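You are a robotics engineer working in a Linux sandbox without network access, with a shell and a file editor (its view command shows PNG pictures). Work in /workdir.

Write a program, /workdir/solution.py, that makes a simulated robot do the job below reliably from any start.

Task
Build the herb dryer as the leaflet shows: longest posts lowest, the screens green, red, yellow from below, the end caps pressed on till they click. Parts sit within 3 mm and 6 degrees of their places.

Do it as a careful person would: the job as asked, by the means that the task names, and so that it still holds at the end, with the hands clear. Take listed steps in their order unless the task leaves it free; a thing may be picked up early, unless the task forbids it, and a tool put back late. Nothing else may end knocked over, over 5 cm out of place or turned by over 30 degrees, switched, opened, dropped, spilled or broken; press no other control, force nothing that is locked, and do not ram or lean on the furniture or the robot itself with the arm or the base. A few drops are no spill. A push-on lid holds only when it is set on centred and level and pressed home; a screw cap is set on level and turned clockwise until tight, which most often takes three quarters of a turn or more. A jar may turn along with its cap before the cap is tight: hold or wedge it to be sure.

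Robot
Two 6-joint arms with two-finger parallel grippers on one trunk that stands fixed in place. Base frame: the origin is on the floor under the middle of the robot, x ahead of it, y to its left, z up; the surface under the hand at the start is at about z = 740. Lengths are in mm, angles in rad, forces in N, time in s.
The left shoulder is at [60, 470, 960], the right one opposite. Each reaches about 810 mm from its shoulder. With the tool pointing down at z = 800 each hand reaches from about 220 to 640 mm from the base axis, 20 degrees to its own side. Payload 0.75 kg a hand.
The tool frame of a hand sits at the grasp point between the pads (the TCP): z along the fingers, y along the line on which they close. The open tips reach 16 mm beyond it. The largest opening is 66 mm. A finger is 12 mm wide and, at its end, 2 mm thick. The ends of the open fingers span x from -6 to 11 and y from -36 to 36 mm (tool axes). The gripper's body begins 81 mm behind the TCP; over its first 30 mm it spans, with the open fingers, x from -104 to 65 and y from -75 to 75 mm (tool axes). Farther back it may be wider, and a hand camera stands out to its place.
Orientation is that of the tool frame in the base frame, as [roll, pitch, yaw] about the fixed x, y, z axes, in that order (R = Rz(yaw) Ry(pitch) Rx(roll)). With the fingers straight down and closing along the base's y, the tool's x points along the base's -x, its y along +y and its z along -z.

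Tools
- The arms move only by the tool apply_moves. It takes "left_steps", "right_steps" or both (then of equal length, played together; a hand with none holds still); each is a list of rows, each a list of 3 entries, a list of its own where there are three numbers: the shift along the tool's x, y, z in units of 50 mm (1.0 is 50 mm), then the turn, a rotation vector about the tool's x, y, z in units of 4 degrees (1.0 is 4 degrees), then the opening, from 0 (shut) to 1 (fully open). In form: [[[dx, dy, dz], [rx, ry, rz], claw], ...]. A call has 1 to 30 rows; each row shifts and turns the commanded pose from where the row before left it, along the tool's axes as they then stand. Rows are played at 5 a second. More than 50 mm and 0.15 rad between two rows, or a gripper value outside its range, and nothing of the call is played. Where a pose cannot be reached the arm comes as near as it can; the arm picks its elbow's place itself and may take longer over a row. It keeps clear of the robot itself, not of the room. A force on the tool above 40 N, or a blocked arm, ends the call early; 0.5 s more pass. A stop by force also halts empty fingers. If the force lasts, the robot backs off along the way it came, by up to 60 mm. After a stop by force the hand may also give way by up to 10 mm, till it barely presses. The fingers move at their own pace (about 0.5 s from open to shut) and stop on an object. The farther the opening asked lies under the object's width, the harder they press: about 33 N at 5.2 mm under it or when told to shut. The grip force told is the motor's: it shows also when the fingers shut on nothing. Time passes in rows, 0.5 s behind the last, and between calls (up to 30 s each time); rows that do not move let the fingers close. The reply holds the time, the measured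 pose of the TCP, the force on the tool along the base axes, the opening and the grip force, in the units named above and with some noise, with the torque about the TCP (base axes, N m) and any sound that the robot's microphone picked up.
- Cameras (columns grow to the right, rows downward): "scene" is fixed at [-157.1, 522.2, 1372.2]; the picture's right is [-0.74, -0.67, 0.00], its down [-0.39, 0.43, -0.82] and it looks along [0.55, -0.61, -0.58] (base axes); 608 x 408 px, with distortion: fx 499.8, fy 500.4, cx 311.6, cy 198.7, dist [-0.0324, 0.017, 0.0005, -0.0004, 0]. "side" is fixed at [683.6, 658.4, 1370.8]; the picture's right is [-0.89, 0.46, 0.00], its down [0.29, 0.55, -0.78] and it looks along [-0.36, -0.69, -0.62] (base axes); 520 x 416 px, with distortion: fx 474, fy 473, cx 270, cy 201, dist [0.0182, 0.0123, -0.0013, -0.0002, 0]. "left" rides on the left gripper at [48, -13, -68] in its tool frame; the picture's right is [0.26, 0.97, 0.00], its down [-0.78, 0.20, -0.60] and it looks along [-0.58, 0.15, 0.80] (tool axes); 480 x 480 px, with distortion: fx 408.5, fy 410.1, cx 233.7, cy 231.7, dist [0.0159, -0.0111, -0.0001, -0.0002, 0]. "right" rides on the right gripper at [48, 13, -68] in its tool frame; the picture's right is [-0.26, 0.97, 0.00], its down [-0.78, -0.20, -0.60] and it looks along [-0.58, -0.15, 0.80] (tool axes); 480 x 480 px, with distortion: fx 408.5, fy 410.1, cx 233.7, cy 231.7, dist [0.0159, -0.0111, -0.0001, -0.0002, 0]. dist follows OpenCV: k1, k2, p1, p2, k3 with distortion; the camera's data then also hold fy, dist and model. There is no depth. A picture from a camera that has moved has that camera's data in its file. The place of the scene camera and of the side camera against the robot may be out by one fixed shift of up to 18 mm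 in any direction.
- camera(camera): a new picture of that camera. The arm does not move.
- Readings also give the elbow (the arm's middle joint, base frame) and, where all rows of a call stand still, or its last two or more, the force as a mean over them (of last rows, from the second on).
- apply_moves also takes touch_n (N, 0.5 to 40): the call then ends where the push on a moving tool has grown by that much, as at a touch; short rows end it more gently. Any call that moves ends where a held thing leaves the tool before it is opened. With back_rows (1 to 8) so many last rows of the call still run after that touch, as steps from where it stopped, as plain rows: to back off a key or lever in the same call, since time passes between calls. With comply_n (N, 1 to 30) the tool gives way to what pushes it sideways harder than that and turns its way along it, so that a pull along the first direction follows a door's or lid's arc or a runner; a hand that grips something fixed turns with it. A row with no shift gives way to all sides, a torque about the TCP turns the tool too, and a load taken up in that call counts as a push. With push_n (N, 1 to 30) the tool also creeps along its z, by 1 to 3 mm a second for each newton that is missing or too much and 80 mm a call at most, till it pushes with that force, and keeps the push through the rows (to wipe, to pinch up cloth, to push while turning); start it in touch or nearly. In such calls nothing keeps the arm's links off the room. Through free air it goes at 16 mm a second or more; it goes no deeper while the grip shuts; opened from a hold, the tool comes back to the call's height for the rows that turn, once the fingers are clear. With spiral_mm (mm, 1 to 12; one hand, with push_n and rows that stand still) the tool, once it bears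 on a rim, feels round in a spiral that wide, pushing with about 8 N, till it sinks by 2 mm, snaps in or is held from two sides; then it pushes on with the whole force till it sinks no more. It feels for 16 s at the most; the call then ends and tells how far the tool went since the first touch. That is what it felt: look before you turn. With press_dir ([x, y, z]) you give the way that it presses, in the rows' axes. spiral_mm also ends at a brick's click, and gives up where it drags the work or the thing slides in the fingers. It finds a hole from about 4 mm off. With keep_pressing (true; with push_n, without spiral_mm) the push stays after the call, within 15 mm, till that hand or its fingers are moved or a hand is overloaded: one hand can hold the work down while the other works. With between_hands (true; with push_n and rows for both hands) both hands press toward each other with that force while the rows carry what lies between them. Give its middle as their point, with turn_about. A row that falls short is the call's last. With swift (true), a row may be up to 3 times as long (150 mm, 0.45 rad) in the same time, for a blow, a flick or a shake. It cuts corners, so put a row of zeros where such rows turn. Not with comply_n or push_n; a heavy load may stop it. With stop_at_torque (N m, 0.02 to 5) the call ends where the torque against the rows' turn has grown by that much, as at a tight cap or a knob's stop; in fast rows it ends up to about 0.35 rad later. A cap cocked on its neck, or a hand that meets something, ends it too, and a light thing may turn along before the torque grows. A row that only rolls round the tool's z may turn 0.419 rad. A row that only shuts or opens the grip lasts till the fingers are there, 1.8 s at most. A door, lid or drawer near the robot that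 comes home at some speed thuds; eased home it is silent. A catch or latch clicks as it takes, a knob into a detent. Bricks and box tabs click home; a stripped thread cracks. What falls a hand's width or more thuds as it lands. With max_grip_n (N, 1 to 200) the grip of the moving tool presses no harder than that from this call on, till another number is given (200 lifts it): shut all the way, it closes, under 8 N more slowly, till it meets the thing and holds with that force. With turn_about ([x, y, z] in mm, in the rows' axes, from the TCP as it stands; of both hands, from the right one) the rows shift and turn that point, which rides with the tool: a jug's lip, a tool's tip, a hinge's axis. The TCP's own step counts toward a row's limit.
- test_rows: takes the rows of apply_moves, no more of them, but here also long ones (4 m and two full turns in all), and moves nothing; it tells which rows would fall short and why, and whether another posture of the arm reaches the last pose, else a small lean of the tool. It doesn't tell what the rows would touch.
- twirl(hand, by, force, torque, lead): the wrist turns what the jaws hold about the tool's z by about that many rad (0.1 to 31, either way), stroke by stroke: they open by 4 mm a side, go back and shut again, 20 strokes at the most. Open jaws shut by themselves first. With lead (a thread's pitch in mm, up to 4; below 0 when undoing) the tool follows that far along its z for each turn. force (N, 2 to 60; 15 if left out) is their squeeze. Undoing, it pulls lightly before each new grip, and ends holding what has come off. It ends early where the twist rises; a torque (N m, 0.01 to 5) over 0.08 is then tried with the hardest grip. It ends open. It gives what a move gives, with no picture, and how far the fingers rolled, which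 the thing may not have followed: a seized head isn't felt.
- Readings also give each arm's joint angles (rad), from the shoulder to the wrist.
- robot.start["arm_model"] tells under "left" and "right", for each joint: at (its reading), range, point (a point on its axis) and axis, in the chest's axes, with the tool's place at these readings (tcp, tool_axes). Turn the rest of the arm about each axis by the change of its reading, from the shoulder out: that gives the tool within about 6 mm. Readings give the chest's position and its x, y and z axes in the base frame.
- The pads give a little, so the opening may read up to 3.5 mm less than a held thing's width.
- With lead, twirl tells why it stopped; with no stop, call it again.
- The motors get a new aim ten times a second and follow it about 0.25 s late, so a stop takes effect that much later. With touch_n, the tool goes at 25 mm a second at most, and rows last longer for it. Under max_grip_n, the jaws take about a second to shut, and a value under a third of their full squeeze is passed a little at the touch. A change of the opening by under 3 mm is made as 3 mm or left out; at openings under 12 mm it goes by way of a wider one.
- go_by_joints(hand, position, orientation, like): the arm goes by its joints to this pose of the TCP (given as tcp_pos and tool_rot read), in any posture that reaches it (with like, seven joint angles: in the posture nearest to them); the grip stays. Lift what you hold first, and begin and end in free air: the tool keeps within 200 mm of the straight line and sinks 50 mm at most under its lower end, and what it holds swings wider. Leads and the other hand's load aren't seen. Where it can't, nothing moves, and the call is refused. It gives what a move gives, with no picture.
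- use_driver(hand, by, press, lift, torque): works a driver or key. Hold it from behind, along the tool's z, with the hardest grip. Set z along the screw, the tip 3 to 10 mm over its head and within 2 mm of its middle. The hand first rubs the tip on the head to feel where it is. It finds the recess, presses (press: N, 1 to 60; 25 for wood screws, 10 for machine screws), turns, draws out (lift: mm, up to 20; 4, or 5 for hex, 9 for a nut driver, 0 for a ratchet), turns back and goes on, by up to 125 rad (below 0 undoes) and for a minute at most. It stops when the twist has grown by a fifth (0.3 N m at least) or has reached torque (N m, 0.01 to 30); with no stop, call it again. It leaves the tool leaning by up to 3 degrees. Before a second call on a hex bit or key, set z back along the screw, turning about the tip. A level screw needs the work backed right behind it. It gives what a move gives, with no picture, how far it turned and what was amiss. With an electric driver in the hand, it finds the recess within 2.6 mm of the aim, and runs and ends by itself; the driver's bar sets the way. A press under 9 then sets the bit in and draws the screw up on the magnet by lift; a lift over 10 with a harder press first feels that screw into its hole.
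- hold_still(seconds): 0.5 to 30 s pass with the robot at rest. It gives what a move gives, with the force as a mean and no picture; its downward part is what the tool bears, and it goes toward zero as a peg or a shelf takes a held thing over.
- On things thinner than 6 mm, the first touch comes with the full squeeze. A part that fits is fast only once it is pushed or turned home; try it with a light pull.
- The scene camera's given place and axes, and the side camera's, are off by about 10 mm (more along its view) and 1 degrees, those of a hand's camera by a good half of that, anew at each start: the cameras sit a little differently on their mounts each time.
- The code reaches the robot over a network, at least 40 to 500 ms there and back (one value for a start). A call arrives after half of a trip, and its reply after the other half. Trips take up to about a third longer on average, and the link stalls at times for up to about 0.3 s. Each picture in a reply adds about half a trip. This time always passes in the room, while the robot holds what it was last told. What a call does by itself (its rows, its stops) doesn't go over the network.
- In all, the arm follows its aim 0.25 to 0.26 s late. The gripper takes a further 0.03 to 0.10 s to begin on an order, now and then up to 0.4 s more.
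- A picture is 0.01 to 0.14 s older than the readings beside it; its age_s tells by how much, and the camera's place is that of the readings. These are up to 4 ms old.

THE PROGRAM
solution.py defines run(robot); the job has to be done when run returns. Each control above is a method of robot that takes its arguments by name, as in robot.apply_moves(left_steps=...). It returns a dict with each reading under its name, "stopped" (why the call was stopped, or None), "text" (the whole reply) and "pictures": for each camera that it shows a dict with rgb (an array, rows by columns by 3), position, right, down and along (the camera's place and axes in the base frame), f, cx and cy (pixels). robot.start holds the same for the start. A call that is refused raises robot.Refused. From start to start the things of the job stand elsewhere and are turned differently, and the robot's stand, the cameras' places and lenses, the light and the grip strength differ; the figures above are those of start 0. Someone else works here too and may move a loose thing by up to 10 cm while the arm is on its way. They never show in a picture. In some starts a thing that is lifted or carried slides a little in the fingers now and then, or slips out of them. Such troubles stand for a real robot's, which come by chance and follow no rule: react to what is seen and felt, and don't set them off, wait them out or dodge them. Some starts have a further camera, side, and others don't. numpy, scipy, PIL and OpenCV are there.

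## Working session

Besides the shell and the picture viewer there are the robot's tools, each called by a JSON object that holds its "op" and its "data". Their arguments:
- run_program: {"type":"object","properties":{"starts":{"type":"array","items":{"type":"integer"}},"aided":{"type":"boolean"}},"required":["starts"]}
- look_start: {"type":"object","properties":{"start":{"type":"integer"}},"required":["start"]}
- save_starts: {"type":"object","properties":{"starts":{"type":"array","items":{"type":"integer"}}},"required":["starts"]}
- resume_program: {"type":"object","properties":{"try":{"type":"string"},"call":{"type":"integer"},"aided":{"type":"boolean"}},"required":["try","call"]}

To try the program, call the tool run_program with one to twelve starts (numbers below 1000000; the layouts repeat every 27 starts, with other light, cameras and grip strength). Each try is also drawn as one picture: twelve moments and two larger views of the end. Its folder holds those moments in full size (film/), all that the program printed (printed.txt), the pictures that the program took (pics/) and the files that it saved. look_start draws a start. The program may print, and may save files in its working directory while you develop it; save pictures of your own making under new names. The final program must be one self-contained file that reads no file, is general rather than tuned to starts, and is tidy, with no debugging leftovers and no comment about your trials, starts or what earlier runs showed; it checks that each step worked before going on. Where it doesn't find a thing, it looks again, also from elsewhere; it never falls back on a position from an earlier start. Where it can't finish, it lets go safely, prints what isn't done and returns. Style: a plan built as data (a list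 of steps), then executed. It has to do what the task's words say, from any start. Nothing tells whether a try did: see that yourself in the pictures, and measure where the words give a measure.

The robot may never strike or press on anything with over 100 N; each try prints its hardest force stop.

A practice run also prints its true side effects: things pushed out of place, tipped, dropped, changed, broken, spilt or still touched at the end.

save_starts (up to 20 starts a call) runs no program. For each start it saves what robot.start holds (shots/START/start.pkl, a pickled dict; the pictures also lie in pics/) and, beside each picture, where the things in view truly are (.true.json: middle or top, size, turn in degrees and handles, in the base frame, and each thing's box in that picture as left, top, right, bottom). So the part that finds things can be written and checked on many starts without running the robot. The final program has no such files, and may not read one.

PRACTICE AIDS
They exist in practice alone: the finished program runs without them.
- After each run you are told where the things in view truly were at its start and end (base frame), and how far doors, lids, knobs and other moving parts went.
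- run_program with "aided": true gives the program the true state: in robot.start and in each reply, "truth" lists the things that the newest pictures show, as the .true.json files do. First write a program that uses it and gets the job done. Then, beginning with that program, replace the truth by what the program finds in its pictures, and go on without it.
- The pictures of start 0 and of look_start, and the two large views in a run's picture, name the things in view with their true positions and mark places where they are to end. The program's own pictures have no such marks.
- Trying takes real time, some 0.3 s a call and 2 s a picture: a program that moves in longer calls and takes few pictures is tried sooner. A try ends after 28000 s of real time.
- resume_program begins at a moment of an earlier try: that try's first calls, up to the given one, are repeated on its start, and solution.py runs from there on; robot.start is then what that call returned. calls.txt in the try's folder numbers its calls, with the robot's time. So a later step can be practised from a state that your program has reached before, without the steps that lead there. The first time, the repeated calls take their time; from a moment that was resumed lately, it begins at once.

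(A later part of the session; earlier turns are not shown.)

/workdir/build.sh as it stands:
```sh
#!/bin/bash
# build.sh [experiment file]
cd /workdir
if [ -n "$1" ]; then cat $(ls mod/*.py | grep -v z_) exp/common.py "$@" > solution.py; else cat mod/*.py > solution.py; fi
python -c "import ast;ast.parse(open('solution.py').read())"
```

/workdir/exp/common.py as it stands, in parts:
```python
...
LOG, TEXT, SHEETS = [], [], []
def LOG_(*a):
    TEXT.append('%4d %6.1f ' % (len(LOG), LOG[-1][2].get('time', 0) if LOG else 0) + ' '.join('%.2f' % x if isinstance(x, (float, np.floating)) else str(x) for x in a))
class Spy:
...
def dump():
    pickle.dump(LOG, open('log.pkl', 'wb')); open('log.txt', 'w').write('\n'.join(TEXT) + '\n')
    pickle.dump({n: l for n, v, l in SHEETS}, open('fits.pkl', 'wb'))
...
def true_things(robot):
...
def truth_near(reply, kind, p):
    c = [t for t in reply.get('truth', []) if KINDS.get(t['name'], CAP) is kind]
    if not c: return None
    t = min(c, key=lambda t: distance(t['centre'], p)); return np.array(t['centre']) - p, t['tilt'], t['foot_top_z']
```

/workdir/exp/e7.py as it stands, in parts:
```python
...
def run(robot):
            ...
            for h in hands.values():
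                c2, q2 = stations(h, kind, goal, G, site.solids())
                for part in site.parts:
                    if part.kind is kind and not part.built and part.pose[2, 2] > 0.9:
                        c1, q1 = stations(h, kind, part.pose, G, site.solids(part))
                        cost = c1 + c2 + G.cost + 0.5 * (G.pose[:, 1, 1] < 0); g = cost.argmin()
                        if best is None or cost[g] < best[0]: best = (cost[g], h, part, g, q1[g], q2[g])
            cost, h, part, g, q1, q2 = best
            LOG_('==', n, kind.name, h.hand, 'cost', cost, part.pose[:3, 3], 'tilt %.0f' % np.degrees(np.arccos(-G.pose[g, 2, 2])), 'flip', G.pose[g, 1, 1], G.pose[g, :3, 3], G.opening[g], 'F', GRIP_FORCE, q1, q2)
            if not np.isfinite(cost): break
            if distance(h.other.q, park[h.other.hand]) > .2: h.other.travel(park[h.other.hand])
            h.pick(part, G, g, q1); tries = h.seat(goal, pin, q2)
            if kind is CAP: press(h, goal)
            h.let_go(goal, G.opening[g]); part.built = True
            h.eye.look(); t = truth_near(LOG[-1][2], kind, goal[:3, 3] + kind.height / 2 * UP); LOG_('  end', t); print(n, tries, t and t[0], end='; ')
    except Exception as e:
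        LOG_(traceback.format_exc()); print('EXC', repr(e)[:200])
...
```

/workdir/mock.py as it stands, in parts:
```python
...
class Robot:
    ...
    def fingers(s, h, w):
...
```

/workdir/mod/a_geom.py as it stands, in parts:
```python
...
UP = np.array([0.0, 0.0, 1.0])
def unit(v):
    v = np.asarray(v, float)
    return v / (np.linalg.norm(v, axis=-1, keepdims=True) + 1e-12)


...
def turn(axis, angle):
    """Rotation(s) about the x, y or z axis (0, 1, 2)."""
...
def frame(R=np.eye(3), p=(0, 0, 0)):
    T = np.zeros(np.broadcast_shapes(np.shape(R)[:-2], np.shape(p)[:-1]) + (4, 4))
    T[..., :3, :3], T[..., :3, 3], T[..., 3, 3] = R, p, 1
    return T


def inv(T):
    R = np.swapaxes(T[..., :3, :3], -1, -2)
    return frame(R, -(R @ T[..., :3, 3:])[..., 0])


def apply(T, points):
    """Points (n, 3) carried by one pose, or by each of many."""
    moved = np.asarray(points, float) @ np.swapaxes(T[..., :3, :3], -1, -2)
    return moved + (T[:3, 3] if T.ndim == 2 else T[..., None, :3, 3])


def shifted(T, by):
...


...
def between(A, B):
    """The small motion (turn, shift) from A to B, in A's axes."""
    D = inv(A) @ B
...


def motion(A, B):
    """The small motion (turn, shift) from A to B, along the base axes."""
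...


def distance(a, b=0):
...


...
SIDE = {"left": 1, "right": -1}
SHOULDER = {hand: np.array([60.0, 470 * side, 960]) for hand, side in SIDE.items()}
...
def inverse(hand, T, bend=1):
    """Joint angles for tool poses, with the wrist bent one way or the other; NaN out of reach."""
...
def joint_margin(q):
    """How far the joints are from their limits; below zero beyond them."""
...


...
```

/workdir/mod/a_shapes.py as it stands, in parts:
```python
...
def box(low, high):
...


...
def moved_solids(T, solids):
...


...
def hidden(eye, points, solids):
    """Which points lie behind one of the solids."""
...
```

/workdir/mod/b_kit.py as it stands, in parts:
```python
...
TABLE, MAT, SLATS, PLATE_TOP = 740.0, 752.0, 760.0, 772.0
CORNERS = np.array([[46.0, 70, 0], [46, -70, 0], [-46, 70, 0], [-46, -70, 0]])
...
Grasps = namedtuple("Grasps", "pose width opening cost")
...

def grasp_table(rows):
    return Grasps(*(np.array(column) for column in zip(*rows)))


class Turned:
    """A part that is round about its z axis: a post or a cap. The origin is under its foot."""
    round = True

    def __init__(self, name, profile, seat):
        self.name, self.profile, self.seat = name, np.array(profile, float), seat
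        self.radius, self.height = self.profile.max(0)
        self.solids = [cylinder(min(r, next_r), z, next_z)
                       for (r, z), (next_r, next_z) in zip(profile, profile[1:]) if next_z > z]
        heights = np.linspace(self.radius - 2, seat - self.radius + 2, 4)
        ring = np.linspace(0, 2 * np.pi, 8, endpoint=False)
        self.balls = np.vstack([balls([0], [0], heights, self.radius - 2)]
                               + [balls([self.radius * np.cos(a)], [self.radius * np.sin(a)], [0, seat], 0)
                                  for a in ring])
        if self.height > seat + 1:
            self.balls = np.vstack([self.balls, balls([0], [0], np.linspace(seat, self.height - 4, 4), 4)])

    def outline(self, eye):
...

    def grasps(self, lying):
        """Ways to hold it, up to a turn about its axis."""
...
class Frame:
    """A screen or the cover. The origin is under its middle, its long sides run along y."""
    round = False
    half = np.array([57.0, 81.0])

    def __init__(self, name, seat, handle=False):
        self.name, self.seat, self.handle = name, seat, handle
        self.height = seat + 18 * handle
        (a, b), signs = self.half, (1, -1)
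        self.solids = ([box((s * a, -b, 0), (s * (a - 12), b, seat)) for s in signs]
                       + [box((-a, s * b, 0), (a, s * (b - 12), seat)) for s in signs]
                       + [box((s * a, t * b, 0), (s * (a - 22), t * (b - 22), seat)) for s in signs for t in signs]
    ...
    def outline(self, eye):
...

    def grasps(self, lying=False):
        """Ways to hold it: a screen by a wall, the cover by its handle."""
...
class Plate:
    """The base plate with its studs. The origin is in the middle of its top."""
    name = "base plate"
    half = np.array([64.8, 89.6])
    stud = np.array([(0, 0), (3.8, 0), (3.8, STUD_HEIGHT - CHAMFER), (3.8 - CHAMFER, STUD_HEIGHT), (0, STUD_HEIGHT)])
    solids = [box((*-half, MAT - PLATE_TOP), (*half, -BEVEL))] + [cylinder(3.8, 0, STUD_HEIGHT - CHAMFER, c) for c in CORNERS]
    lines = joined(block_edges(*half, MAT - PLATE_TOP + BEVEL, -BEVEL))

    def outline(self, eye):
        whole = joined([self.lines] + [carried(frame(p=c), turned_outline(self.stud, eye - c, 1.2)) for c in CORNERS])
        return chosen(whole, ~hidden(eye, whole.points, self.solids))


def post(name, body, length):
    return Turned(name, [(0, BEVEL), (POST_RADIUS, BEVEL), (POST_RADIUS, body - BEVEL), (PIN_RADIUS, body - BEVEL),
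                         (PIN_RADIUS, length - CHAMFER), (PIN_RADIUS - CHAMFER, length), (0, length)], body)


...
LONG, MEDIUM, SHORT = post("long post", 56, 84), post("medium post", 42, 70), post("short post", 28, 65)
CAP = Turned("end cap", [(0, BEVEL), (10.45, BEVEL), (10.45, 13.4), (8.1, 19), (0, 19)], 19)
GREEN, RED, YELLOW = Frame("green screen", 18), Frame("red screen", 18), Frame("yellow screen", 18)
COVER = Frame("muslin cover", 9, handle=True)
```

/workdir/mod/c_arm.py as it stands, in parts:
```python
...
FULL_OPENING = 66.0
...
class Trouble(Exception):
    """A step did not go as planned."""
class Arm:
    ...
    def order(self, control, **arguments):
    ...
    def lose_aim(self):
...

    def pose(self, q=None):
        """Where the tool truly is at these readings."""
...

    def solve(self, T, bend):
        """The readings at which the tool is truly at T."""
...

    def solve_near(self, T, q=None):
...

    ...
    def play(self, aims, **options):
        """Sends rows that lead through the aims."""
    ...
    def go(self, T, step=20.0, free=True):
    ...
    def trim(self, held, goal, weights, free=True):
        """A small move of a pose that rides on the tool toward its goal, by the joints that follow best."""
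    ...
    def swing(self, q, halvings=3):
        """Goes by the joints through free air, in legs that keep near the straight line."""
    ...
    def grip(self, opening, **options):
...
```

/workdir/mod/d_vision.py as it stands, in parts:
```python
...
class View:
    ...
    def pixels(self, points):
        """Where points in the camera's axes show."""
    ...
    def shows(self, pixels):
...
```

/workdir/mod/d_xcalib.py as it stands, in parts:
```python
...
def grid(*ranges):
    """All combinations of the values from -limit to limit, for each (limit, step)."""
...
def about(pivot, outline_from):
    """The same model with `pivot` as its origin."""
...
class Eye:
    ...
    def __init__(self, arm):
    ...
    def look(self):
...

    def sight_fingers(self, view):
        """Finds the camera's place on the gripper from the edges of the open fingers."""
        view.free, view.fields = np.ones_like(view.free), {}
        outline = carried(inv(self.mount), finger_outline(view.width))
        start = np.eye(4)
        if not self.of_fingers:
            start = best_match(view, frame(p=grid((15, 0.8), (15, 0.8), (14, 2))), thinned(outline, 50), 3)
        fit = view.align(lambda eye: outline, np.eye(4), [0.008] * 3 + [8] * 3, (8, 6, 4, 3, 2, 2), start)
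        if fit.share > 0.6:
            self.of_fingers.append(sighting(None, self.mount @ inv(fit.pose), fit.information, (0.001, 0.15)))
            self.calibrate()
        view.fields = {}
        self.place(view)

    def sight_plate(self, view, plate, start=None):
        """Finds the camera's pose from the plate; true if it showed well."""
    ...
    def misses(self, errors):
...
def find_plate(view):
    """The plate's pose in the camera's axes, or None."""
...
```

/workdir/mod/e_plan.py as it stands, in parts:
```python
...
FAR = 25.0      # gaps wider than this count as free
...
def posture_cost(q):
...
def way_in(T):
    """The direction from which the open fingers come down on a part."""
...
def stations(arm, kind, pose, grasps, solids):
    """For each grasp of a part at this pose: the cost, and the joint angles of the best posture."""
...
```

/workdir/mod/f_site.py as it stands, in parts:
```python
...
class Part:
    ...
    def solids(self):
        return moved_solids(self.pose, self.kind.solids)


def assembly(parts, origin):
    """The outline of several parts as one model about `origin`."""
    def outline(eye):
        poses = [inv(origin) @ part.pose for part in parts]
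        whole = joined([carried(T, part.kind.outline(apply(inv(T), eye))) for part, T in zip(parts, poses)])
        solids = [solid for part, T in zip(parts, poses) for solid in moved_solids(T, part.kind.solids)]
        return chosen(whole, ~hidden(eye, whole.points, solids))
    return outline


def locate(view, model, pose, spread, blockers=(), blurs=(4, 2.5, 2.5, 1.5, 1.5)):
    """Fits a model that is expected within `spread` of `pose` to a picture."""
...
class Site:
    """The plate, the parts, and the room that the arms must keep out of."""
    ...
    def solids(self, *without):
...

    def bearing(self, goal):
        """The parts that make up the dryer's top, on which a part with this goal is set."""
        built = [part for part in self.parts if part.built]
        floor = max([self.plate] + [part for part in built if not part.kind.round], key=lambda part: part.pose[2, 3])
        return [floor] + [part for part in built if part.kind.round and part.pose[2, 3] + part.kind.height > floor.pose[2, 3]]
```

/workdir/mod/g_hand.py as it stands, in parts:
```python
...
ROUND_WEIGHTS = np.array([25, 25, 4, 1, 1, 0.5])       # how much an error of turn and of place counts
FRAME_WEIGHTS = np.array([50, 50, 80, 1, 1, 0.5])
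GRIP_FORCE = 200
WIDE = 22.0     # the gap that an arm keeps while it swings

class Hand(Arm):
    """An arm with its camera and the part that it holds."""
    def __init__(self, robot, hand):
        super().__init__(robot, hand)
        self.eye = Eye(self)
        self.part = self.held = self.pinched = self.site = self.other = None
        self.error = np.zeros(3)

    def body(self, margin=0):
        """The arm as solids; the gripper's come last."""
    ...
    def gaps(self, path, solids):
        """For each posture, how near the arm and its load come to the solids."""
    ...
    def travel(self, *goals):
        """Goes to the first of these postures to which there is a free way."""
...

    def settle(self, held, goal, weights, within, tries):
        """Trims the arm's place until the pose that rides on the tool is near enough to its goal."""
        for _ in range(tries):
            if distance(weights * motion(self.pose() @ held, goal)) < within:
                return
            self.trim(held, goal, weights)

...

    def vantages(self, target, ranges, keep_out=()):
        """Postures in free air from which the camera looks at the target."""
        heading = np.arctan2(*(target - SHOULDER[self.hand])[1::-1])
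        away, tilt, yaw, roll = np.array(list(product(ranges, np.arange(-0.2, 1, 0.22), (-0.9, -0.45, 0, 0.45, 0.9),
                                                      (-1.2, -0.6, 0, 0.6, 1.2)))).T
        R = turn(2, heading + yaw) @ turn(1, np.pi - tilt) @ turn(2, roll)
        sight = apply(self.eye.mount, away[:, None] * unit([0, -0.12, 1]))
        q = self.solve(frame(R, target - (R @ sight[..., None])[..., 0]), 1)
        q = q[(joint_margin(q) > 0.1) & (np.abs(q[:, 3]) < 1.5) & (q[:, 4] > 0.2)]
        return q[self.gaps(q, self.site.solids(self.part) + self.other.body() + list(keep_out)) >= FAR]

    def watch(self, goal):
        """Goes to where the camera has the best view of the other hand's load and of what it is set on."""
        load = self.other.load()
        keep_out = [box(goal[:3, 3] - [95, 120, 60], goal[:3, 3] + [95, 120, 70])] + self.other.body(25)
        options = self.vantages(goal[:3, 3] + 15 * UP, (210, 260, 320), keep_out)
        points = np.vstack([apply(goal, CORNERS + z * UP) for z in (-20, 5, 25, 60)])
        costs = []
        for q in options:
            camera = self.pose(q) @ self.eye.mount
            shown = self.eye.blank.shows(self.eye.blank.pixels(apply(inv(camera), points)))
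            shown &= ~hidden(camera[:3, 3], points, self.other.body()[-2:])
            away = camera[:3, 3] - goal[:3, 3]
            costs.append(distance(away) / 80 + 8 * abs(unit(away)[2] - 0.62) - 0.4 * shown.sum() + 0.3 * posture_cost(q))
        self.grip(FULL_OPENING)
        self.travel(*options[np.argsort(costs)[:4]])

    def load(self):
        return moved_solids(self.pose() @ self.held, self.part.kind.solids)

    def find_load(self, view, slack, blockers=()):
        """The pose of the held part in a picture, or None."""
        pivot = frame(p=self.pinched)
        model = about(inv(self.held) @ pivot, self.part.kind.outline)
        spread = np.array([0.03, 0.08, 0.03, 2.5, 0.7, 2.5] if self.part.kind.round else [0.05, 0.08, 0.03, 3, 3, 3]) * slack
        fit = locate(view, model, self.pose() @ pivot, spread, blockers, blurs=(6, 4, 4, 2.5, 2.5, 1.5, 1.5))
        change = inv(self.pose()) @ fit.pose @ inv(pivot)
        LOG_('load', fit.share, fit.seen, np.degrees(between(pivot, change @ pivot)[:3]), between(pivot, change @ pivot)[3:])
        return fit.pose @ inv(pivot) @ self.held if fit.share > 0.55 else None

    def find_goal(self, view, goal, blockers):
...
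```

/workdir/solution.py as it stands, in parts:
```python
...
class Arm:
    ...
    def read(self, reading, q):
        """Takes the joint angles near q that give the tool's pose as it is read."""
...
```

```bash
cd /workdir; cp -r mod old_mod_ctx2; python - <<'E'
s=open('mod/g_hand.py').read()
head=s[:s.index('    def settle(self')]
head=head.replace('GRIP_FORCE = 200\n','').replace("self.part = self.held = self.pinched = self.site = self.other = None","self.part = self.held = self.pinched = self.site = None")
tail='''    def vantages(self, target, ranges, keep_out=()):
        """Postures in free air from which the camera looks at the target."""
        heading = np.arctan2(*(target - SHOULDER[self.hand])[1::-1])
        away, tilt, yaw, roll = np.array(list(product(ranges, np.arange(-0.2, 1, 0.22), (-0.9, -0.45, 0, 0.45, 0.9),
                                                      (-1.2, -0.6, 0, 0.6, 1.2)))).T
        R = turn(2, heading + yaw) @ turn(1, np.pi - tilt) @ turn(2, roll)
        sight = apply(self.eye.mount, away[:, None] * unit([0, -0.12, 1]))
        q = self.solve(frame(R, target - (R @ sight[..., None])[..., 0]), 1)
        q = q[(joint_margin(q) > 0.1) & (np.abs(q[:, 3]) < 1.5) & (q[:, 4] > 0.2)]
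        return q[self.gaps(q, self.site.solids(self.part) + self.other.body() + list(keep_out)) >= FAR]

    def watch(self, goal):
        """Goes to where the camera has the best view of the other hand's load and of what it is set on."""
        keep_out = [box(goal[:3, 3] - [95, 120, 60], goal[:3, 3] + [95, 120, 70])] + self.other.body(25)
        options = self.vantages(goal[:3, 3] + 15 * UP, (210, 260, 320), keep_out)
        points = np.vstack([apply(goal, CORNERS + z * UP) for z in (-20, 5, 25, 60)])
        costs = []
        for q in options:
            camera = self.pose(q) @ self.eye.mount
            away = camera[:3, 3] - goal[:3, 3]
            costs.append(distance(away) / 80 + 8 * abs(unit(away)[2] - 0.62) + 0.3 * posture_cost(q)
                         - 0.4 * self.eye.would_show(camera, points, self.other.body()[-2:]).sum())
        self.grip(FULL_OPENING)
        self.travel(*options[np.argsort(costs)[:4]])

    def settle(self, held, goal, weights, within):
        """Trims the arm's place until the pose that rides on the tool is near enough to its goal."""
        for _ in range(3):
            if distance(weights * motion(self.pose() @ held, goal)) < within:
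                return
            self.trim(held, goal, weights)

    def pick(self, part, grasp, q):
        """Looks closely at a part, grips it and lifts it."""
        T = self.pose(q)
        self.travel(self.solve_near(shifted(T, 45 * way_in(T)), q))
        self.grip(grasp.opening + 10)
        fit = part.find(self.eye.look(), [0.01, 0.01, 0.04, 3, 3, 0.7], self.site.solids(part))
        LOG_('pick', fit.share, fit.seen, fit.pose[:3, 3] - part.pose[:3, 3])
        if fit.share < 0.6:
            raise Trouble("the %s is not where it was seen" % part.kind.name)
        part.pose, T = fit.pose, fit.pose @ inv(part.pose) @ T
        self.opening = grasp.opening
        self.go(shifted(T, 14 * way_in(T)), 12)
        self.go(shifted(T, 2 * way_in(T)), 6)
        self.settle(np.eye(4), T, np.array([20, 20, 20, 1, 1, 0.7]), 1.5)
        LOG_('at', between(T, self.pose())[3:])
        self.grip(0, max_grip_n=part.kind.squeeze)
        self.order("hold_still", seconds=0.5)
        if not -4.5 < self.width - grasp.width < 2:
            self.let_go(part, part.pose, grasp.opening)
            raise Trouble("the fingers missed the %s" % part.kind.name)
        self.part, self.held = part, inv(self.pose()) @ part.pose
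        self.pinched = (inv(self.pose()) @ T)[:3, 3] + [3.5, 0, 8]
        self.held[1, 3] -= self.pinched[1]
        self.pinched[1] = 0
        self.go(shifted(self.pose(), 35 * UP), 10)
        LOG_('width', self.width)
        if part.kind.round:
            self.held = inv(self.pose()) @ self.find_load(self.eye.look(), 1)

    def load(self):
        return self.pose() @ self.held

    def find_load(self, view, slack, blockers=()):
        """The pose of the held part in a picture; it may have slid in the fingers."""
        pivot = frame(p=self.pinched)
        model = about(inv(self.held) @ pivot, self.part.kind.outline)
        spread = np.array([0.03, 0.08, 0.03, 2.5, 0.7, 2.5] if self.part.kind.round else [0.05, 0.08, 0.03, 3, 3, 3])
        fits = []
        for wider in (slack, 1.5, 3):
            fits.append(locate(view, model, self.pose() @ pivot, spread * wider, blockers, (6, 4, 4, 2.5, 2.5, 1.5, 1.5)))
            if fits[-1].share > 0.75:
                break
        fit = max(fits, key=lambda fit: fit.share)
        change = between(self.pose() @ pivot, fit.pose)
        LOG_('load', len(fits), fit.share, fit.seen, np.degrees(change[:3]), change[3:])
        if fit.share < 0.5:
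            raise Trouble("the %s does not show in the hand" % self.part.kind.name)
        return fit.pose @ inv(pivot) @ self.held

    def find_goal(self, view, goal, blockers):
        """Where a goal on the dryer lies in a picture."""
        bearing = self.site.bearing()
        fit = locate(view, assembly(bearing, goal), goal, [0.005, 0.005, 0.01, 2, 2, 1.5],
                     blockers + self.site.solids(self.part, *bearing))
        LOG_('goal', fit.share, fit.seen, fit.pose[:3, 3] - goal[:3, 3], np.degrees(between(goal, fit.pose)[:3]))
        if fit.share < 0.3 and fit.seen > 60:
            raise Trouble("the dryer is not where it was seen")
        return fit.pose if fit.share > 0.5 else goal

    def sight(self, goal, slack=0.6):
        """Measures the load and its goal, a round part by this hand's camera and a frame by the other's."""
        kind = self.part.kind
        view, gripper = (self.eye.look(), []) if kind.round else (self.other.eye.look(), self.body()[-3:])
        seen = self.find_load(view, slack, gripper)
        there = self.find_goal(view, goal, gripper + moved_solids(seen, kind.solids))
        if kind.round:
            self.held = inv(self.pose()) @ seen
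            return self.facing(frame(goal[:3, :3], there[:3, 3]))
        self.held = inv(self.pose()) @ goal @ inv(there) @ seen
        return goal

    def facing(self, goal):
        """The goal, turned about its axis as the held part is if that part is round."""
        if not self.part.kind.round:
            return goal
        R = goal[:3, :3].T @ self.load()[:3, :3]
        return goal @ frame(turn(2, np.arctan2(R[1, 0] - R[0, 1], R[0, 0] + R[1, 1])))

    def carry(self, pose, step=20.0, free=True):
        self.go(pose @ inv(self.held), step, free)

    def seat(self, place, pin, q):
        """Threads the held part onto pins of this length, trying round the aim until it goes down."""
        kind = self.part.kind
        weights = ROUND_WEIGHTS if kind.round else FRAME_WEIGHTS
        self.travel(self.solve_near(shifted(self.pose(q), (pin + 35) * UP), q))
        if not kind.round:
            self.other.watch(place)
            self.sight(place, 1)
        for attempt, aside in enumerate(PROBES):
            if distance(between(self.facing(place) @ inv(self.held), self.pose(q))[:3]) > 0.35:
                raise Trouble("the %s has turned in the fingers" % kind.name)
            self.carry(shifted(self.facing(place), (pin + 10) * UP), 8)
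            goal = shifted(self.sight(place), aside)
            off = lambda: motion(goal, self.load()) * [57, 57, 57, 1, 1, 1]
            self.carry(shifted(goal, (pin + 5) * UP))
            self.settle(self.held, shifted(goal, (pin + 3.5) * UP), weights, 1.3)
            LOG_('hover', attempt, off())
            for depth in (3, 7):
                self.trim(self.held, shifted(goal, (pin - depth) * UP), weights, free=False)
                LOG_('  down', off(), self.force)
            if kind is CAP:
                if self.press(place):
                    return
            elif self.load()[2, 3] - goal[2, 3] < pin - 4:
                self.carry(shifted(goal, -UP), 6, free=False)
                LOG_('  seat', off(), self.force)
                goal = self.sight(place)
                LOG_('  seen', off())
                if self.load()[2, 3] - goal[2, 3] < pin - 5:
                    return
        raise Trouble("the %s does not go onto its pins" % kind.name)

    def press(self, place):
        off = lambda: motion(place, self.load())[3:]
        for f in (8, 16, 26):
            reply = self.play([self.aim] * 8, push_n=f, press_dir=(self.pose()[:3, :3].T @ -UP).tolist())
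            self.lose_aim()
            LOG_('  push', f, off(), self.force, [l for l in reply['text'].split('\\n') if not l.startswith(('left', 'right', 'chest'))], [k for k in reply if 'sound' in k])
            self.order("hold_still", seconds=0.5)
            LOG_('  rest', off(), self.force)
            if 'click' in reply['text']:
                break
        goal = self.sight(place)
        LOG_('  seen', motion(goal, self.load())[3:])
        return 'click' in reply['text'] or self.load()[2, 3] - goal[2, 3] < 3

    def let_go(self, part, pose, opening):
        self.grip(opening)
        part.pose, self.part = pose, None
        T = self.pose()
        self.go(shifted(T, 45 * way_in(T)), 10)
'''
head=head.replace("WIDE = 22.0","PROBES = np.array([(0, 0, 0)] * 3 + [(1.2 * np.cos(a), 1.2 * np.sin(a), 0) for a in 2.5 * np.arange(7)])\nWIDE = 22.0").replace("        self.error = np.zeros(3)\n","")
open('mod/g_hand.py','w').write(head+tail)

s=open('mod/f_site.py').read()
s=s.replace('''        return moved_solids(self.pose, self.kind.solids)

''','''        return moved_solids(self.pose, self.kind.solids)

    @property
    def middle(self):
        return apply(self.pose, self.kind.height / 2 * UP)

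    def find(self, view, spread, blockers):
        """Fits the part to a picture; `spread` is about and along the base axes."""
        pivot = inv(self.pose) @ frame(p=self.middle)
        fit = locate(view, about(pivot, self.kind.outline), self.pose @ pivot, spread, blockers)
        return fit._replace(pose=fit.pose @ inv(pivot))

''',1).replace('def bearing(self, goal):','def bearing(self):').replace("on which a part with this goal is set","on which the next part is set")
open('mod/f_site.py','w').write(s)

s=open('mod/d_xcalib.py').read()
s=s.replace('''    def sight_fingers''','''    def would_show(self, camera, points, solids):
        """Which points a picture from this pose of the camera would show."""
        return self.blank.shows(self.blank.pixels(apply(inv(camera), points))) & ~hidden(camera[:3, 3], points, solids)

    def sight_fingers''')
open('mod/d_xcalib.py','w').write(s)

s=open('mod/b_kit.py').read()
s=s.replace("def __init__(self, name, profile, seat):\n        self.name, self.profile, self.seat = name, np.array(profile, float), seat","def __init__(self, name, profile, seat, squeeze):\n        self.name, self.profile, self.seat, self.squeeze = name, np.array(profile, float), seat, squeeze")
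s=s.replace("(0, length)], body)","(0, length)], body, 14)").replace("(0, 19)], 19)","(0, 19)], 19, 200)").replace("    round = False\n","    round, squeeze = False, 200\n")
s=s.replace('''    name = "base plate"
''','''    name, height = "base plate", 0
''')
s=s.replace('''def grasp_table(rows):
    return Grasps(*(np.array(column) for column in zip(*rows)))
''','''def grasp_table(rows):
    return Grasps(*(np.array(column) for column in zip(*rows)))


def some(table, which):
    """The chosen rows of a table of grasps or of an outline."""
    return type(table)(*(column[which] for column in table))
''')
open('mod/b_kit.py','w').write(s)
E
cat > exp/e8.py <<'E'
def calibrate(h, plate):
    Q = h.vantages(plate[:3, 3], (190, 260, 330)); done = [Q[np.argmin(np.abs(Q[:, 3]) + np.abs(Q[:, 5]) - h.pose(Q)[:, 2, 3] / 200)]]
    for n in range(7): done.append(Q[np.argmax(np.min([distance(Q * [3, 2, 2, 1, 1, 1], q * [3, 2, 2, 1, 1, 1]) for q in done], 0))])
    for n, q in enumerate(done):
        h.travel(q); v = h.eye.look()
        if n < 3: h.eye.sight_fingers(v)
        if not h.eye.of_plate:
            T = find_plate(v)
            if T is not None and (v.pose @ T)[0, 0] < 0: T = T @ frame(turn(2, np.pi))
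            ok = T is not None and h.eye.sight_plate(v, plate, T @ inv(plate) @ v.pose)
        else: ok = h.eye.sight_plate(v, plate)
    m = h.eye.misses(h.eye.errors)
    LOG_('cal', h.hand, len(h.eye.of_plate), len(h.eye.of_fingers), np.degrees(h.offsets), h.base, h.eye.mount[:3, 3], distance(m[15:].reshape(-1, 6)))
def survey(hands, site, out):
    plate = site.plate.pose; pts = apply(plate, np.c_[grid((240, 40), (440, 40)), np.zeros(13 * 23)]); seen = np.zeros(len(pts)); opts = []
    for h in hands:
        Q = np.vstack([h.vantages(t, (330, 400))[::7] for t in apply(plate, np.c_[grid((120, 120), (340, 170)), np.zeros(15)])]); C = h.pose(Q) @ h.eye.mount
        W = np.array([h.eye.would_show(c, pts, []) * np.clip((650 - distance(pts, c[:3, 3])) / 300, 0, 1) * (unit(c[:3, 3] - pts)[:, 2] > 0.5) for c in C]); opts += [(h, q, w) for q, w in zip(Q, W)]
    W = np.array([w for _, _, w in opts]); picks = []
    for n in range(12):
        i = (W @ 0.4 ** seen).argmax(); picks.append(opts[i]); seen += W[i]; W[i] = 0
    LOG_('cover', np.percentile(seen, [0, 5, 25, 50, 100]))
    for h in hands:
        for _, q, _ in sorted([p for p in picks if p[0] is h], key=lambda p: p[1][0]):
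            h.travel(q); v = h.eye.look(); out.append((len(LOG), h.hand, v.pose, v.q, h.eye.mount))
        h.travel(park[h.hand])
park = {h: inverse(h, frame(turn(2, -0.3 * SIDE[h]) @ np.diag([-1., 1, -1]), [330, 420 * SIDE[h], 1050])) for h in SIDE}
def run(robot):
    robot = Spy(robot); things, off = true_things(robot)
    hands = {h: Hand(robot, h) for h in SIDE}; plate = frame(p=off + [460, -40, PLATE_TOP])
    site = Site(plate); site.parts = [Part(k, p) for k, p in things]
    site.fixed = [box(off + [290, -450, 740], off + [607, 370, 752]), box(off + [700, -200, 740], off + [900, 200, 950])]
    for h, o in zip(hands.values(), list(hands.values())[::-1]): h.site, h.other = site, o
    try:
        for h in hands.values(): h.swing(park[h.hand])
        site.fixed.append(box((200, -600, 740), (800, 500, 850)))
        for h in hands.values(): calibrate(h, plate); h.travel(park[h.hand])
        out = []; survey(list(hands.values()), site, out); site.fixed.pop()
        pickle.dump((out, plate, robot.start['truth'], {h.hand: (h.offsets, h.base, h.eye.mount) for h in hands.values()}), open('survey.pkl', 'wb'))
        z = 0; steps = []
        for post_, fr in ((LONG, GREEN), (MEDIUM, RED), (SHORT, YELLOW)):
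            steps += [(post_, c + z * UP, 10.5) for c in CORNERS[[0, 2, 1, 3]]] + [(fr, (z + post_.seat) * UP, post_.height - post_.seat)]; z += post_.seat + fr.seat
        steps += [(COVER, z * UP, 19)] + [(CAP, c + (z + 9) * UP, 10) for c in CORNERS[[0, 2, 1, 3]]]
        for n, (kind, at, pin) in enumerate(steps[:NSTEPS]):
            goal = plate @ frame(p=at); G = kind.grasps(False); best = None
            for h in hands.values():
                c2, q2 = stations(h, kind, goal, G, site.solids())
                for part in site.parts:
                    if part.kind is kind and not part.built and part.pose[2, 2] > 0.9:
                        c1, q1 = stations(h, kind, part.pose, G, site.solids(part))
                        cost = c1 + c2 + G.cost + 0.5 * (G.pose[:, 1, 1] < 0) + 0.3 * np.nan_to_num(distance(q1, q2)); g = cost.argmin()
                        if best is None or cost[g] < best[0]: best = (cost[g], h, part, g, q1[g], q2[g])
            if best is None: break
            cost, h, part, g, q1, q2 = best
            LOG_('==', n, kind.name, h.hand, 'cost', cost, part.pose[:3, 3], 'tilt %.0f' % np.degrees(np.arccos(-G.pose[g, 2, 2])), 'flip', G.pose[g, 1, 1], G.pose[g, :3, 3], G.opening[g], q1, q2)
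            if not np.isfinite(cost): break
            if distance(h.other.q, park[h.other.hand]) > .2: h.other.travel(park[h.other.hand])
            h.pick(part, some(G, g), q1); h.seat(goal, pin, q2)
            h.let_go(part, goal, G.opening[g]); part.built = True
            f = part.find((h if kind.round else h.other).eye.look(), [.02, .02, .02, 1.5, 1.5, 1.5], site.solids(part) + ([] if kind.round else h.body()[-3:]))
            t = truth_near(LOG[-1][2], kind, part.middle); LOG_('  end', f.share, f.seen, motion(goal, f.pose) * [57, 57, 57, 1, 1, 1], t)
        print('steps', n + 1)
        for h in hands.values(): h.travel(park[h.hand])
    except Exception as e:
        LOG_(traceback.format_exc()); print('EXC', repr(e)[:200])
    finally: dump()
NSTEPS = 20
E
./build.sh exp/e8.py && OMP_NUM_THREADS=1 python mock.py 1 && grep -E "cal|cover|==" /tmp/mock1/log.txt | cut -c1-200 | head -30
```

```text
steps 20

mock 1: 568 calls 130 pics 699s sim 95s cpu hits []
  26    0.0 cal left 8 0 [ 0.1  0.2  0.1 -2.2  1.6  0.8] [ 0.3  0.1 -0.2] [ 46.9 -11.6 -67.1] [1.2 0.5 0.7 0.4 0.5 0.7 0.7 0.8]
  51    0.0 cal right 8 0 [-0.2  0.1  0.1  0.5  0.   0.9] [-0.1 -0.1 -0.4] [ 46.7  12.8 -67.9] [0.4 0.5 0.8 1.  0.8 0.8 0.7 1.4]
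  52   51.2 cover [0.2 1.  2.  2.8 5. ]
  90   87.6 == 0 long post left cost 5.72 [590.  88. 752.] tilt 30 flip 1.00 [ 0.   0.  51.9] 38.00 [-0.6  0.9  1.  -0.   0.6  0.1] [-0.7  0.9  0.9  0.1  0.7 -0.1]
 116    0.0 == 1 long post left cost 5.44 [430. 140. 752.] tilt 20 flip 1.00 [ 1.2  0.  51.8] 38.00 [-0.7  0.5  1.8  0.1  0.5 -0.1] [-0.8  0.8  1.2  0.   0.8  0. ]
 144    0.0 == 2 long post right cost 5.44 [ 510. -220.  752.] tilt 20 flip 1.00 [ 1.2  0.  51.8] 38.00 [ 0.5  0.6  1.7  0.   0.5 -0. ] [ 0.6  0.8  1.1  0.   0.9 -0.1]
 175    0.0 == 3 long post right cost 5.07 [ 510. -168.  752.] tilt 10 flip 1.00 [ 2.4  0.  51.5] 38.00 [ 0.6  0.7  1.3 -0.   0.9  0.1] [ 0.7  0.7  1.3 -0.   0.9  0. ]
 202    0.0 == 4 green screen left cost 9.51 [410. 265. 760.] tilt 35 flip 0.00 [-51.    7.5  18.2] 30 [-0.3  0.4  2.3 -1.1  0.6 -0.8] [-0.8  0.9  1.  -0.5  0.9 -2.1]
 232    0.0 == 5 medium post left cost 5.82 [651. 154. 752.] tilt 40 flip 1.00 [-1.2  0.  37.8] 38.00 [-0.5  0.9  1.1 -0.   0.3  0.1] [-0.7  0.8  1.1  0.1  0.5 -0.1]
 263    0.0 == 6 medium post right cost 5.78 [ 339. -162.  752.] tilt 70 flip 1.00 [-4.4  0.  41.3] 38.00 [ 0.8  0.7  2.5 -0.1 -1.2 -0. ] [ 0.9  0.7  1.7  0.1 -0.4 -0.1]
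 295    0.0 == 7 medium post right cost 5.65 [ 396. -186.  752.] tilt 70 flip 1.00 [-4.4  0.  41.3] 38.00 [ 0.7  0.7  2.4 -0.  -1.2 -0. ] [ 0.6  0.6  1.8 -0.2 -0.5  0.1]
 324    0.0 == 8 medium post left cost 6.32 [643.  98. 752.] tilt 40 flip 1.00 [-1.2  0.  37.8] 38.00 [-0.6  1.   1.   0.1  0.4 -0.1] [-0.9  1.   0.7 -0.1  0.7  0.1]
 355    0.0 == 9 red screen right cost 8.67 [ 560. -345.  760.] tilt 15 flip 0.00 [-51.    1.3  22.3] 30 [ 0.2  0.6  1.6  0.3  0.9 -1.6] [ 0.8  0.8  0.9  0.2  1.3 -0.9]
 388    0.0 == 10 short post left cost 6.21 [304.  80. 740.] tilt 50 flip 1.00 [-2.3  0.  23.5] 38.00 [-1.   0.6  2.3  0.1 -0.6 -0. ] [-0.7  0.6  1.3  0.1  0.3 -0.1]
 416    0.0 == 11 short post left cost 5.98 [486.  97. 752.] tilt 30 flip 1.00 [ 0.   0.  28.9] 38.00 [-0.7  0.7  1.6  0.1  0.3 -0.1] [-0.8  0.5  1.3  0.   0.8  0.1]
 446    0.0 == 12 short post right cost 5.97 [ 572. -230.  752.] tilt 20 flip 1.00 [ 1.2  0.  28.8] 38.00 [ 0.4  0.8  1.4  0.   0.6 -0.2] [ 0.6  0.7  0.9  0.   1.2 -0.1]
 476    0.0 == 13 short post right cost 5.79 [ 630. -223.  752.] tilt 20 flip 1.00 [ 1.2  0.  28.8] 38.00 [ 0.4  0.9  1.  -0.   0.8  0.1] [ 0.7  0.5  1.4 -0.   0.9  0. ]
 504    0.0 == 14 yellow screen left cost 9.29 [560. 265. 760.] tilt 40 flip -0.00 [-51.    2.5  22.5] 30 [-0.2  0.7  1.6 -0.9  0.9  2. ] [-0.8  0.8  0.9 -0.5  1.   1. ]
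 536    0.0 == 15 muslin cover right cost 7.07 [ 410. -345.  760.] tilt 50 flip 1.00 [-3.9  0.  29.7] 30 [ 0.6  0.4  2.5  0.7 -0.7 -0.2] [ 1.   0.6  1.1 -0.9  1.   1.3]
 570    0.0 == 16 end cap left cost 8.36 [383. 141. 752.] tilt 50 flip 1.00 [-5.4  0.  20.6] 38.90 [-0.8  0.5  2.3 -0.2 -0.6  0.1] [-0.8  0.6  1.2  0.4  0.5 -0.5]
 602    0.0 == 17 end cap left cost 7.82 [380. -14. 752.] tilt 20 flip 1.00 [-0.1  0.  22.1] 38.90 [-1.   0.8  1.3  0.   0.6  0.1] [-0.8  0.6  0.9  0.   1.2  0. ]
 632    0.0 == 18 end cap right cost 8.11 [ 380. -118.  752.] tilt 50 flip 1.00 [-5.4  0.  20.6] 38.90 [ 0.8  0.6  2.2 -0.1 -0.5  0. ] [ 0.7  0.4  1.5 -0.3  0.4  0.4]
 662    0.0 == 19 end cap right cost 7.63 [380. -66. 752.] tilt 20 flip 1.00 [-0.1  0.  22.1] 38.90 [ 0.9  0.6  1.7  0.1  0.5 -0.3] [ 0.7  0.4  1.3 -0.   1.1  0. ]
```

```bash
cd /workdir; sed -i 's/cost = c1 + c2 + G.cost + 0.5 \* (G.pose\[:, 1, 1\] < 0)/cost = c1 + c2 + G.cost + (0.5 * (G.pose[:, 1, 1] < 0) + 5 * np.maximum(np.arccos(-G.pose[:, 2, 2]) - .5, 0)) * kind.round/' exp/e8.py; ./build.sh exp/e8.py; grep -c "arccos(-G.pose\[:, 2, 2\])" solution.py
```

```text
1
```

{"op": "run_program", "data": {"starts": [0,2,23,20,12,7], "aided": true}}

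```text
start 0: the program ran to its end; ended at 940 s after 716 calls; force stops 1, the hardest at 40 N; side effects: dr screen0 is still touched; dr cover is still touched; dr screen1 is still touched; picture: runs/012_start0/film.png
truly, at the start (base frame, mm): long post middle [540.0, 88.0, 794.0], turned -90.0 degrees; long post middle [460.0, -220.0, 794.0], turned -90.0 degrees; long post middle [380.0, 140.0, 794.0], turned -90.0 degrees; long post middle [460.0, -168.0, 794.0], turned -90.0 degrees; green drying screen middle [360.0, 265.0, 769.0], turned -90.0 degrees; medium post middle [623.0, -251.0, 775.0], turned 136.0 degrees; medium post middle [273.0, 245.0, 787.0], turned 19.0 degrees; medium post middle [300.0, -233.0, 787.0], turned 107.0 degrees; medium post middle [375.0, 75.0, 787.0], turned 112.0 degrees; red drying screen middle [510.0, -345.0, 769.0], turned -90.0 degrees; short post middle [408.0, -191.0, 784.0], turned -51.0 degrees; short post middle [276.0, 169.0, 784.0], turned -69.0 degrees; short post middle [292.0, -116.0, 784.0], turned 159.0 degrees; short post middle [425.0, 114.0, 784.0], turned 81.0 degrees; yellow drying screen middle [510.0, 265.0, 769.0], turned -90.0 degrees; muslin cover middle [360.0, -345.0, 773.0], turned -90.0 degrees
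truly, at the end (base frame, mm): long post middle [457.0, 125.0, 762.0], turned 46.0 degrees; long post middle [432.0, 200.0, 902.0], turned -55.0 degrees; long post middle [378.0, 129.0, 765.0], turned -92.0 degrees; long post middle [413.0, -102.0, 816.0], turned -76.0 degrees; green drying screen middle [382.0, 172.0, 839.0], turned -35.0 degrees; medium post middle [310.0, 147.0, 772.0], turned -103.0 degrees; medium post middle [340.0, 145.0, 906.0], turned 80.0 degrees; medium post middle [357.0, 236.0, 903.0], turned 122.0 degrees; medium post middle [327.0, 239.0, 768.0], turned -109.0 degrees; red drying screen middle [316.0, 195.0, 841.0], turned -4.0 degrees; short post middle [174.0, 259.0, 878.0], turned 121.0 degrees; short post middle [250.0, 167.0, 761.0], turned 123.0 degrees; short post middle [175.0, 167.0, 878.0], turned -89.0 degrees; short post middle [249.0, 260.0, 761.0], turned 41.0 degrees; yellow drying screen middle [208.0, 213.0, 817.0], turned -179.0 degrees; muslin cover middle [188.0, 213.0, 805.0], turned -180.0 degrees
EXC Trouble('the right arm was stopped: stopped in row 7 (right hand): the force on the tool passed its limit at 40 N (the readings are from after the stop); the commanded pose is now the measured one')

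start 2: the program ran to its end; ended at 76 s after 53 calls; force stops 0; side effects: none; picture: runs/012_start2/film.png
truly, at the start (base frame, mm): long post middle [590.0, -12.0, 794.0], turned -90.0 degrees; long post middle [510.0, -320.0, 794.0], turned -90.0 degrees; long post middle [430.0, 40.0, 794.0], turned -90.0 degrees; long post middle [510.0, -268.0, 794.0], turned -90.0 degrees; green drying screen middle [410.0, 165.0, 769.0], turned -90.0 degrees; medium post middle [352.0, -256.0, 787.0], turned -18.0 degrees; medium post middle [322.0, 38.0, 787.0], turned 113.0 degrees; medium post middle [639.0, -278.0, 787.0], turned -51.0 degrees; medium post middle [323.0, 116.0, 787.0], turned -38.0 degrees; red drying screen middle [560.0, -445.0, 769.0], turned -90.0 degrees; short post middle [360.0, -302.0, 784.0], turned 104.0 degrees; short post middle [554.0, 34.0, 784.0], turned 171.0 degrees; short post middle [553.0, -320.0, 784.0], turned -152.0 degrees; short post middle [320.0, -64.0, 784.0], turned -107.0 degrees; yellow drying screen middle [560.0, 165.0, 769.0], turned -90.0 degrees; muslin cover middle [410.0, -445.0, 773.0], turned -90.0 degrees
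truly, at the end (base frame, mm): long post middle [590.0, -12.0, 794.0], turned -90.0 degrees; long post middle [510.0, -320.0, 794.0], turned -90.0 degrees; long post middle [430.0, 40.0, 794.0], turned -90.0 degrees; long post middle [510.0, -268.0, 794.0], turned -90.0 degrees; green drying screen middle [410.0, 165.0, 769.0], turned -90.0 degrees; medium post middle [352.0, -256.0, 787.0], turned -18.0 degrees; medium post middle [322.0, 38.0, 787.0], turned 113.0 degrees; medium post middle [639.0, -278.0, 787.0], turned -51.0 degrees; medium post middle [323.0, 116.0, 787.0], turned -38.0 degrees; red drying screen middle [560.0, -445.0, 769.0], turned -90.0 degrees; short post middle [360.0, -302.0, 784.0], turned 104.0 degrees; short post middle [554.0, 34.0, 784.0], turned 171.0 degrees; short post middle [553.0, -320.0, 784.0], turned -152.0 degrees; short post middle [320.0, -64.0, 784.0], turned -107.0 degrees; yellow drying screen middle [560.0, 165.0, 769.0], turned -90.0 degrees; muslin cover middle [410.0, -445.0, 773.0], turned -90.0 degrees
EXC ValueError('cannot reshape array of size 0 into shape (0,newaxis)')

start 23: the program ran to its end; ended at 73 s after 52 calls; force stops 0; side effects: none; picture: runs/012_start23/film.png
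truly, at the start (base frame, mm): long post middle [590.0, -12.0, 794.0], turned -90.0 degrees; long post middle [510.0, -320.0, 794.0], turned -90.0 degrees; long post middle [430.0, 40.0, 794.0], turned -90.0 degrees; long post middle [510.0, -268.0, 794.0], turned -90.0 degrees; green drying screen middle [410.0, 165.0, 769.0], turned -90.0 degrees; medium post middle [652.0, -465.0, 787.0], turned -55.0 degrees; medium post middle [644.0, 6.0, 787.0], turned 109.0 degrees; medium post middle [357.0, -328.0, 787.0], turned 102.0 degrees; medium post middle [651.0, 137.0, 787.0], turned 58.0 degrees; red drying screen middle [560.0, -445.0, 769.0], turned -90.0 degrees; short post middle [343.0, -225.0, 784.0], turned -62.0 degrees; short post middle [325.0, 182.0, 784.0], turned -7.0 degrees; short post middle [648.0, -286.0, 784.0], turned 141.0 degrees; short post middle [669.0, -37.0, 772.0], turned 38.0 degrees; yellow drying screen middle [560.0, 165.0, 769.0], turned -90.0 degrees; muslin cover middle [410.0, -445.0, 773.0], turned -90.0 degrees
truly, at the end (base frame, mm): long post middle [590.0, -12.0, 794.0], turned -90.0 degrees; long post middle [510.0, -320.0, 794.0], turned -90.0 degrees; long post middle [430.0, 40.0, 794.0], turned -90.0 degrees; long post middle [510.0, -268.0, 794.0], turned -90.0 degrees; green drying screen middle [410.0, 165.0, 769.0], turned -90.0 degrees; medium post middle [652.0, -465.0, 787.0], turned -55.0 degrees; medium post middle [644.0, 6.0, 787.0], turned 109.0 degrees; medium post middle [357.0, -328.0, 787.0], turned 102.0 degrees; medium post middle [651.0, 137.0, 787.0], turned 58.0 degrees; red drying screen middle [560.0, -445.0, 769.0], turned -90.0 degrees; short post middle [343.0, -225.0, 784.0], turned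 -62.0 degrees; short post middle [325.0, 182.0, 784.0], turned -7.0 degrees; short post middle [648.0, -286.0, 784.0], turned 141.0 degrees; short post middle [669.0, -37.0, 772.0], turned 38.0 degrees; yellow drying screen middle [560.0, 165.0, 769.0], turned -90.0 degrees; muslin cover middle [410.0, -445.0, 773.0], turned -90.0 degrees
EXC ValueError('cannot reshape array of size 0 into shape (0,newaxis)')

start 20: the program ran to its end; ended at 106 s after 53 calls; force stops 0; side effects: none; picture: runs/012_start20/film.png
truly, at the start (base frame, mm): long post middle [540.0, -12.0, 794.0], turned -90.0 degrees; long post middle [460.0, -320.0, 794.0], turned -90.0 degrees; long post middle [380.0, 40.0, 794.0], turned -90.0 degrees; long post middle [460.0, -268.0, 794.0], turned -90.0 degrees; green drying screen middle [360.0, 165.0, 769.0], turned -90.0 degrees; medium post middle [582.0, -315.0, 787.0], turned 173.0 degrees; medium post middle [370.0, -52.0, 787.0], turned 90.0 degrees; medium post middle [534.0, -256.0, 787.0], turned -82.0 degrees; medium post middle [493.0, -16.0, 787.0], turned -112.0 degrees; red drying screen middle [510.0, -445.0, 769.0], turned -90.0 degrees; short post middle [638.0, -269.0, 755.0], turned -93.0 degrees; short post middle [643.0, 46.0, 750.0], turned 92.0 degrees; short post middle [318.0, -273.0, 784.0], turned -139.0 degrees; short post middle [438.0, -22.0, 784.0], turned 74.0 degrees; yellow drying screen middle [510.0, 165.0, 769.0], turned -90.0 degrees; muslin cover middle [360.0, -445.0, 773.0], turned -90.0 degrees
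truly, at the end (base frame, mm): long post middle [540.0, -12.0, 794.0], turned -90.0 degrees; long post middle [460.0, -320.0, 794.0], turned -90.0 degrees; long post middle [380.0, 40.0, 794.0], turned -90.0 degrees; long post middle [460.0, -268.0, 794.0], turned -90.0 degrees; green drying screen middle [360.0, 165.0, 769.0], turned -90.0 degrees; medium post middle [582.0, -315.0, 787.0], turned 173.0 degrees; medium post middle [370.0, -52.0, 787.0], turned 90.0 degrees; medium post middle [534.0, -256.0, 787.0], turned -82.0 degrees; medium post middle [493.0, -16.0, 787.0], turned -112.0 degrees; red drying screen middle [510.0, -445.0, 769.0], turned -90.0 degrees; short post middle [638.0, -269.0, 755.0], turned -93.0 degrees; short post middle [643.0, 46.0, 750.0], turned 92.0 degrees; short post middle [318.0, -273.0, 784.0], turned -139.0 degrees; short post middle [438.0, -22.0, 784.0], turned 74.0 degrees; yellow drying screen middle [510.0, 165.0, 769.0], turned -90.0 degrees; muslin cover middle [360.0, -445.0, 773.0], turned -90.0 degrees
EXC ValueError('cannot reshape array of size 0 into shape (0,newaxis)')

start 12: the program ran to its end; ended at 473 s after 330 calls; force stops 0; side effects: none; picture: runs/012_start12/film.png
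truly, at the start (base frame, mm): long post middle [590.0, 88.0, 794.0], turned -90.0 degrees; long post middle [510.0, -220.0, 794.0], turned -90.0 degrees; long post middle [430.0, 140.0, 794.0], turned -90.0 degrees; long post middle [510.0, -168.0, 794.0], turned -90.0 degrees; green drying screen middle [410.0, 265.0, 769.0], turned -90.0 degrees; medium post middle [698.0, -234.0, 750.0], turned -91.0 degrees; medium post middle [322.0, 197.0, 787.0], turned -1.0 degrees; medium post middle [391.0, -156.0, 787.0], turned 17.0 degrees; medium post middle [497.0, 143.0, 787.0], turned 66.0 degrees; red drying screen middle [560.0, -345.0, 769.0], turned -90.0 degrees; short post middle [467.0, -187.0, 784.0], turned -57.0 degrees; short post middle [647.0, 227.0, 784.0], turned 157.0 degrees; short post middle [343.0, -224.0, 784.0], turned -126.0 degrees; short post middle [304.0, 87.0, 772.0], turned -96.0 degrees; yellow drying screen middle [560.0, 265.0, 769.0], turned -90.0 degrees; muslin cover middle [410.0, -345.0, 773.0], turned -90.0 degrees
truly, at the end (base frame, mm): long post middle [556.0, 30.0, 814.0], turned -93.0 degrees; long post middle [556.0, -110.0, 814.0], turned -88.0 degrees; long post middle [464.0, 30.0, 814.0], turned -102.0 degrees; long post middle [464.0, -110.0, 814.0], turned -79.0 degrees; green drying screen middle [510.0, -41.0, 837.0], turned -90.0 degrees; medium post middle [698.0, -234.0, 750.0], turned -91.0 degrees; medium post middle [464.0, 30.0, 881.0], turned 3.0 degrees; medium post middle [557.0, -110.0, 881.0], turned 5.0 degrees; medium post middle [557.0, 29.0, 881.0], turned 62.0 degrees; red drying screen middle [560.0, -345.0, 769.0], turned -90.0 degrees; short post middle [467.0, -187.0, 784.0], turned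 -57.0 degrees; short post middle [647.0, 227.0, 784.0], turned 157.0 degrees; short post middle [343.0, -224.0, 784.0], turned -126.0 degrees; short post middle [304.0, 87.0, 772.0], turned -96.0 degrees; yellow drying screen middle [560.0, 265.0, 769.0], turned -90.0 degrees; muslin cover middle [410.0, -345.0, 773.0], turned -90.0 degrees
steps 9

start 7: the program ran to its end; ended at 674 s after 393 calls; force stops 0; side effects: none; picture: runs/012_start7/film.png
truly, at the start (base frame, mm): long post middle [540.0, 38.0, 794.0], turned -90.0 degrees; long post middle [460.0, -270.0, 794.0], turned -90.0 degrees; long post middle [380.0, 90.0, 794.0], turned -90.0 degrees; long post middle [460.0, -218.0, 794.0], turned -90.0 degrees; green drying screen middle [360.0, 215.0, 769.0], turned -90.0 degrees; medium post middle [625.0, -337.0, 775.0], turned 126.0 degrees; medium post middle [266.0, 119.0, 787.0], turned -100.0 degrees; medium post middle [617.0, -278.0, 775.0], turned -50.0 degrees; medium post middle [596.0, 124.0, 787.0], turned 115.0 degrees; red drying screen middle [510.0, -395.0, 769.0], turned -90.0 degrees; short post middle [637.0, -235.0, 772.0], turned -146.0 degrees; short post middle [319.0, 80.0, 784.0], turned 59.0 degrees; short post middle [308.0, -214.0, 784.0], turned 162.0 degrees; short post middle [305.0, 40.0, 784.0], turned -165.0 degrees; yellow drying screen middle [510.0, 215.0, 769.0], turned -90.0 degrees; muslin cover middle [360.0, -395.0, 773.0], turned -90.0 degrees
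truly, at the end (base frame, mm): long post middle [506.0, -20.0, 814.0], turned -103.0 degrees; long post middle [506.0, -160.0, 814.0], turned -102.0 degrees; long post middle [414.0, -21.0, 814.0], turned -89.0 degrees; long post middle [414.0, -161.0, 814.0], turned -78.0 degrees; green drying screen middle [460.0, -91.0, 837.0], turned -90.0 degrees; medium post middle [506.0, -20.0, 881.0], turned 153.0 degrees; medium post middle [507.0, -160.0, 881.0], turned -127.0 degrees; medium post middle [414.0, -21.0, 881.0], turned -11.0 degrees; medium post middle [414.0, -161.0, 881.0], turned 88.0 degrees; red drying screen middle [505.0, -395.0, 769.0], turned -91.0 degrees; short post middle [637.0, -235.0, 772.0], turned -146.0 degrees; short post middle [319.0, 80.0, 784.0], turned 59.0 degrees; short post middle [308.0, -214.0, 784.0], turned 162.0 degrees; short post middle [305.0, 40.0, 784.0], turned -165.0 degrees; yellow drying screen middle [510.0, 215.0, 769.0], turned -90.0 degrees; muslin cover middle [360.0, -395.0, 773.0], turned -90.0 degrees
EXC Trouble('the right arm was stopped: stopped in row 5 (right hand): the held thing left the tool; the commanded pose is now the measured one')
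```

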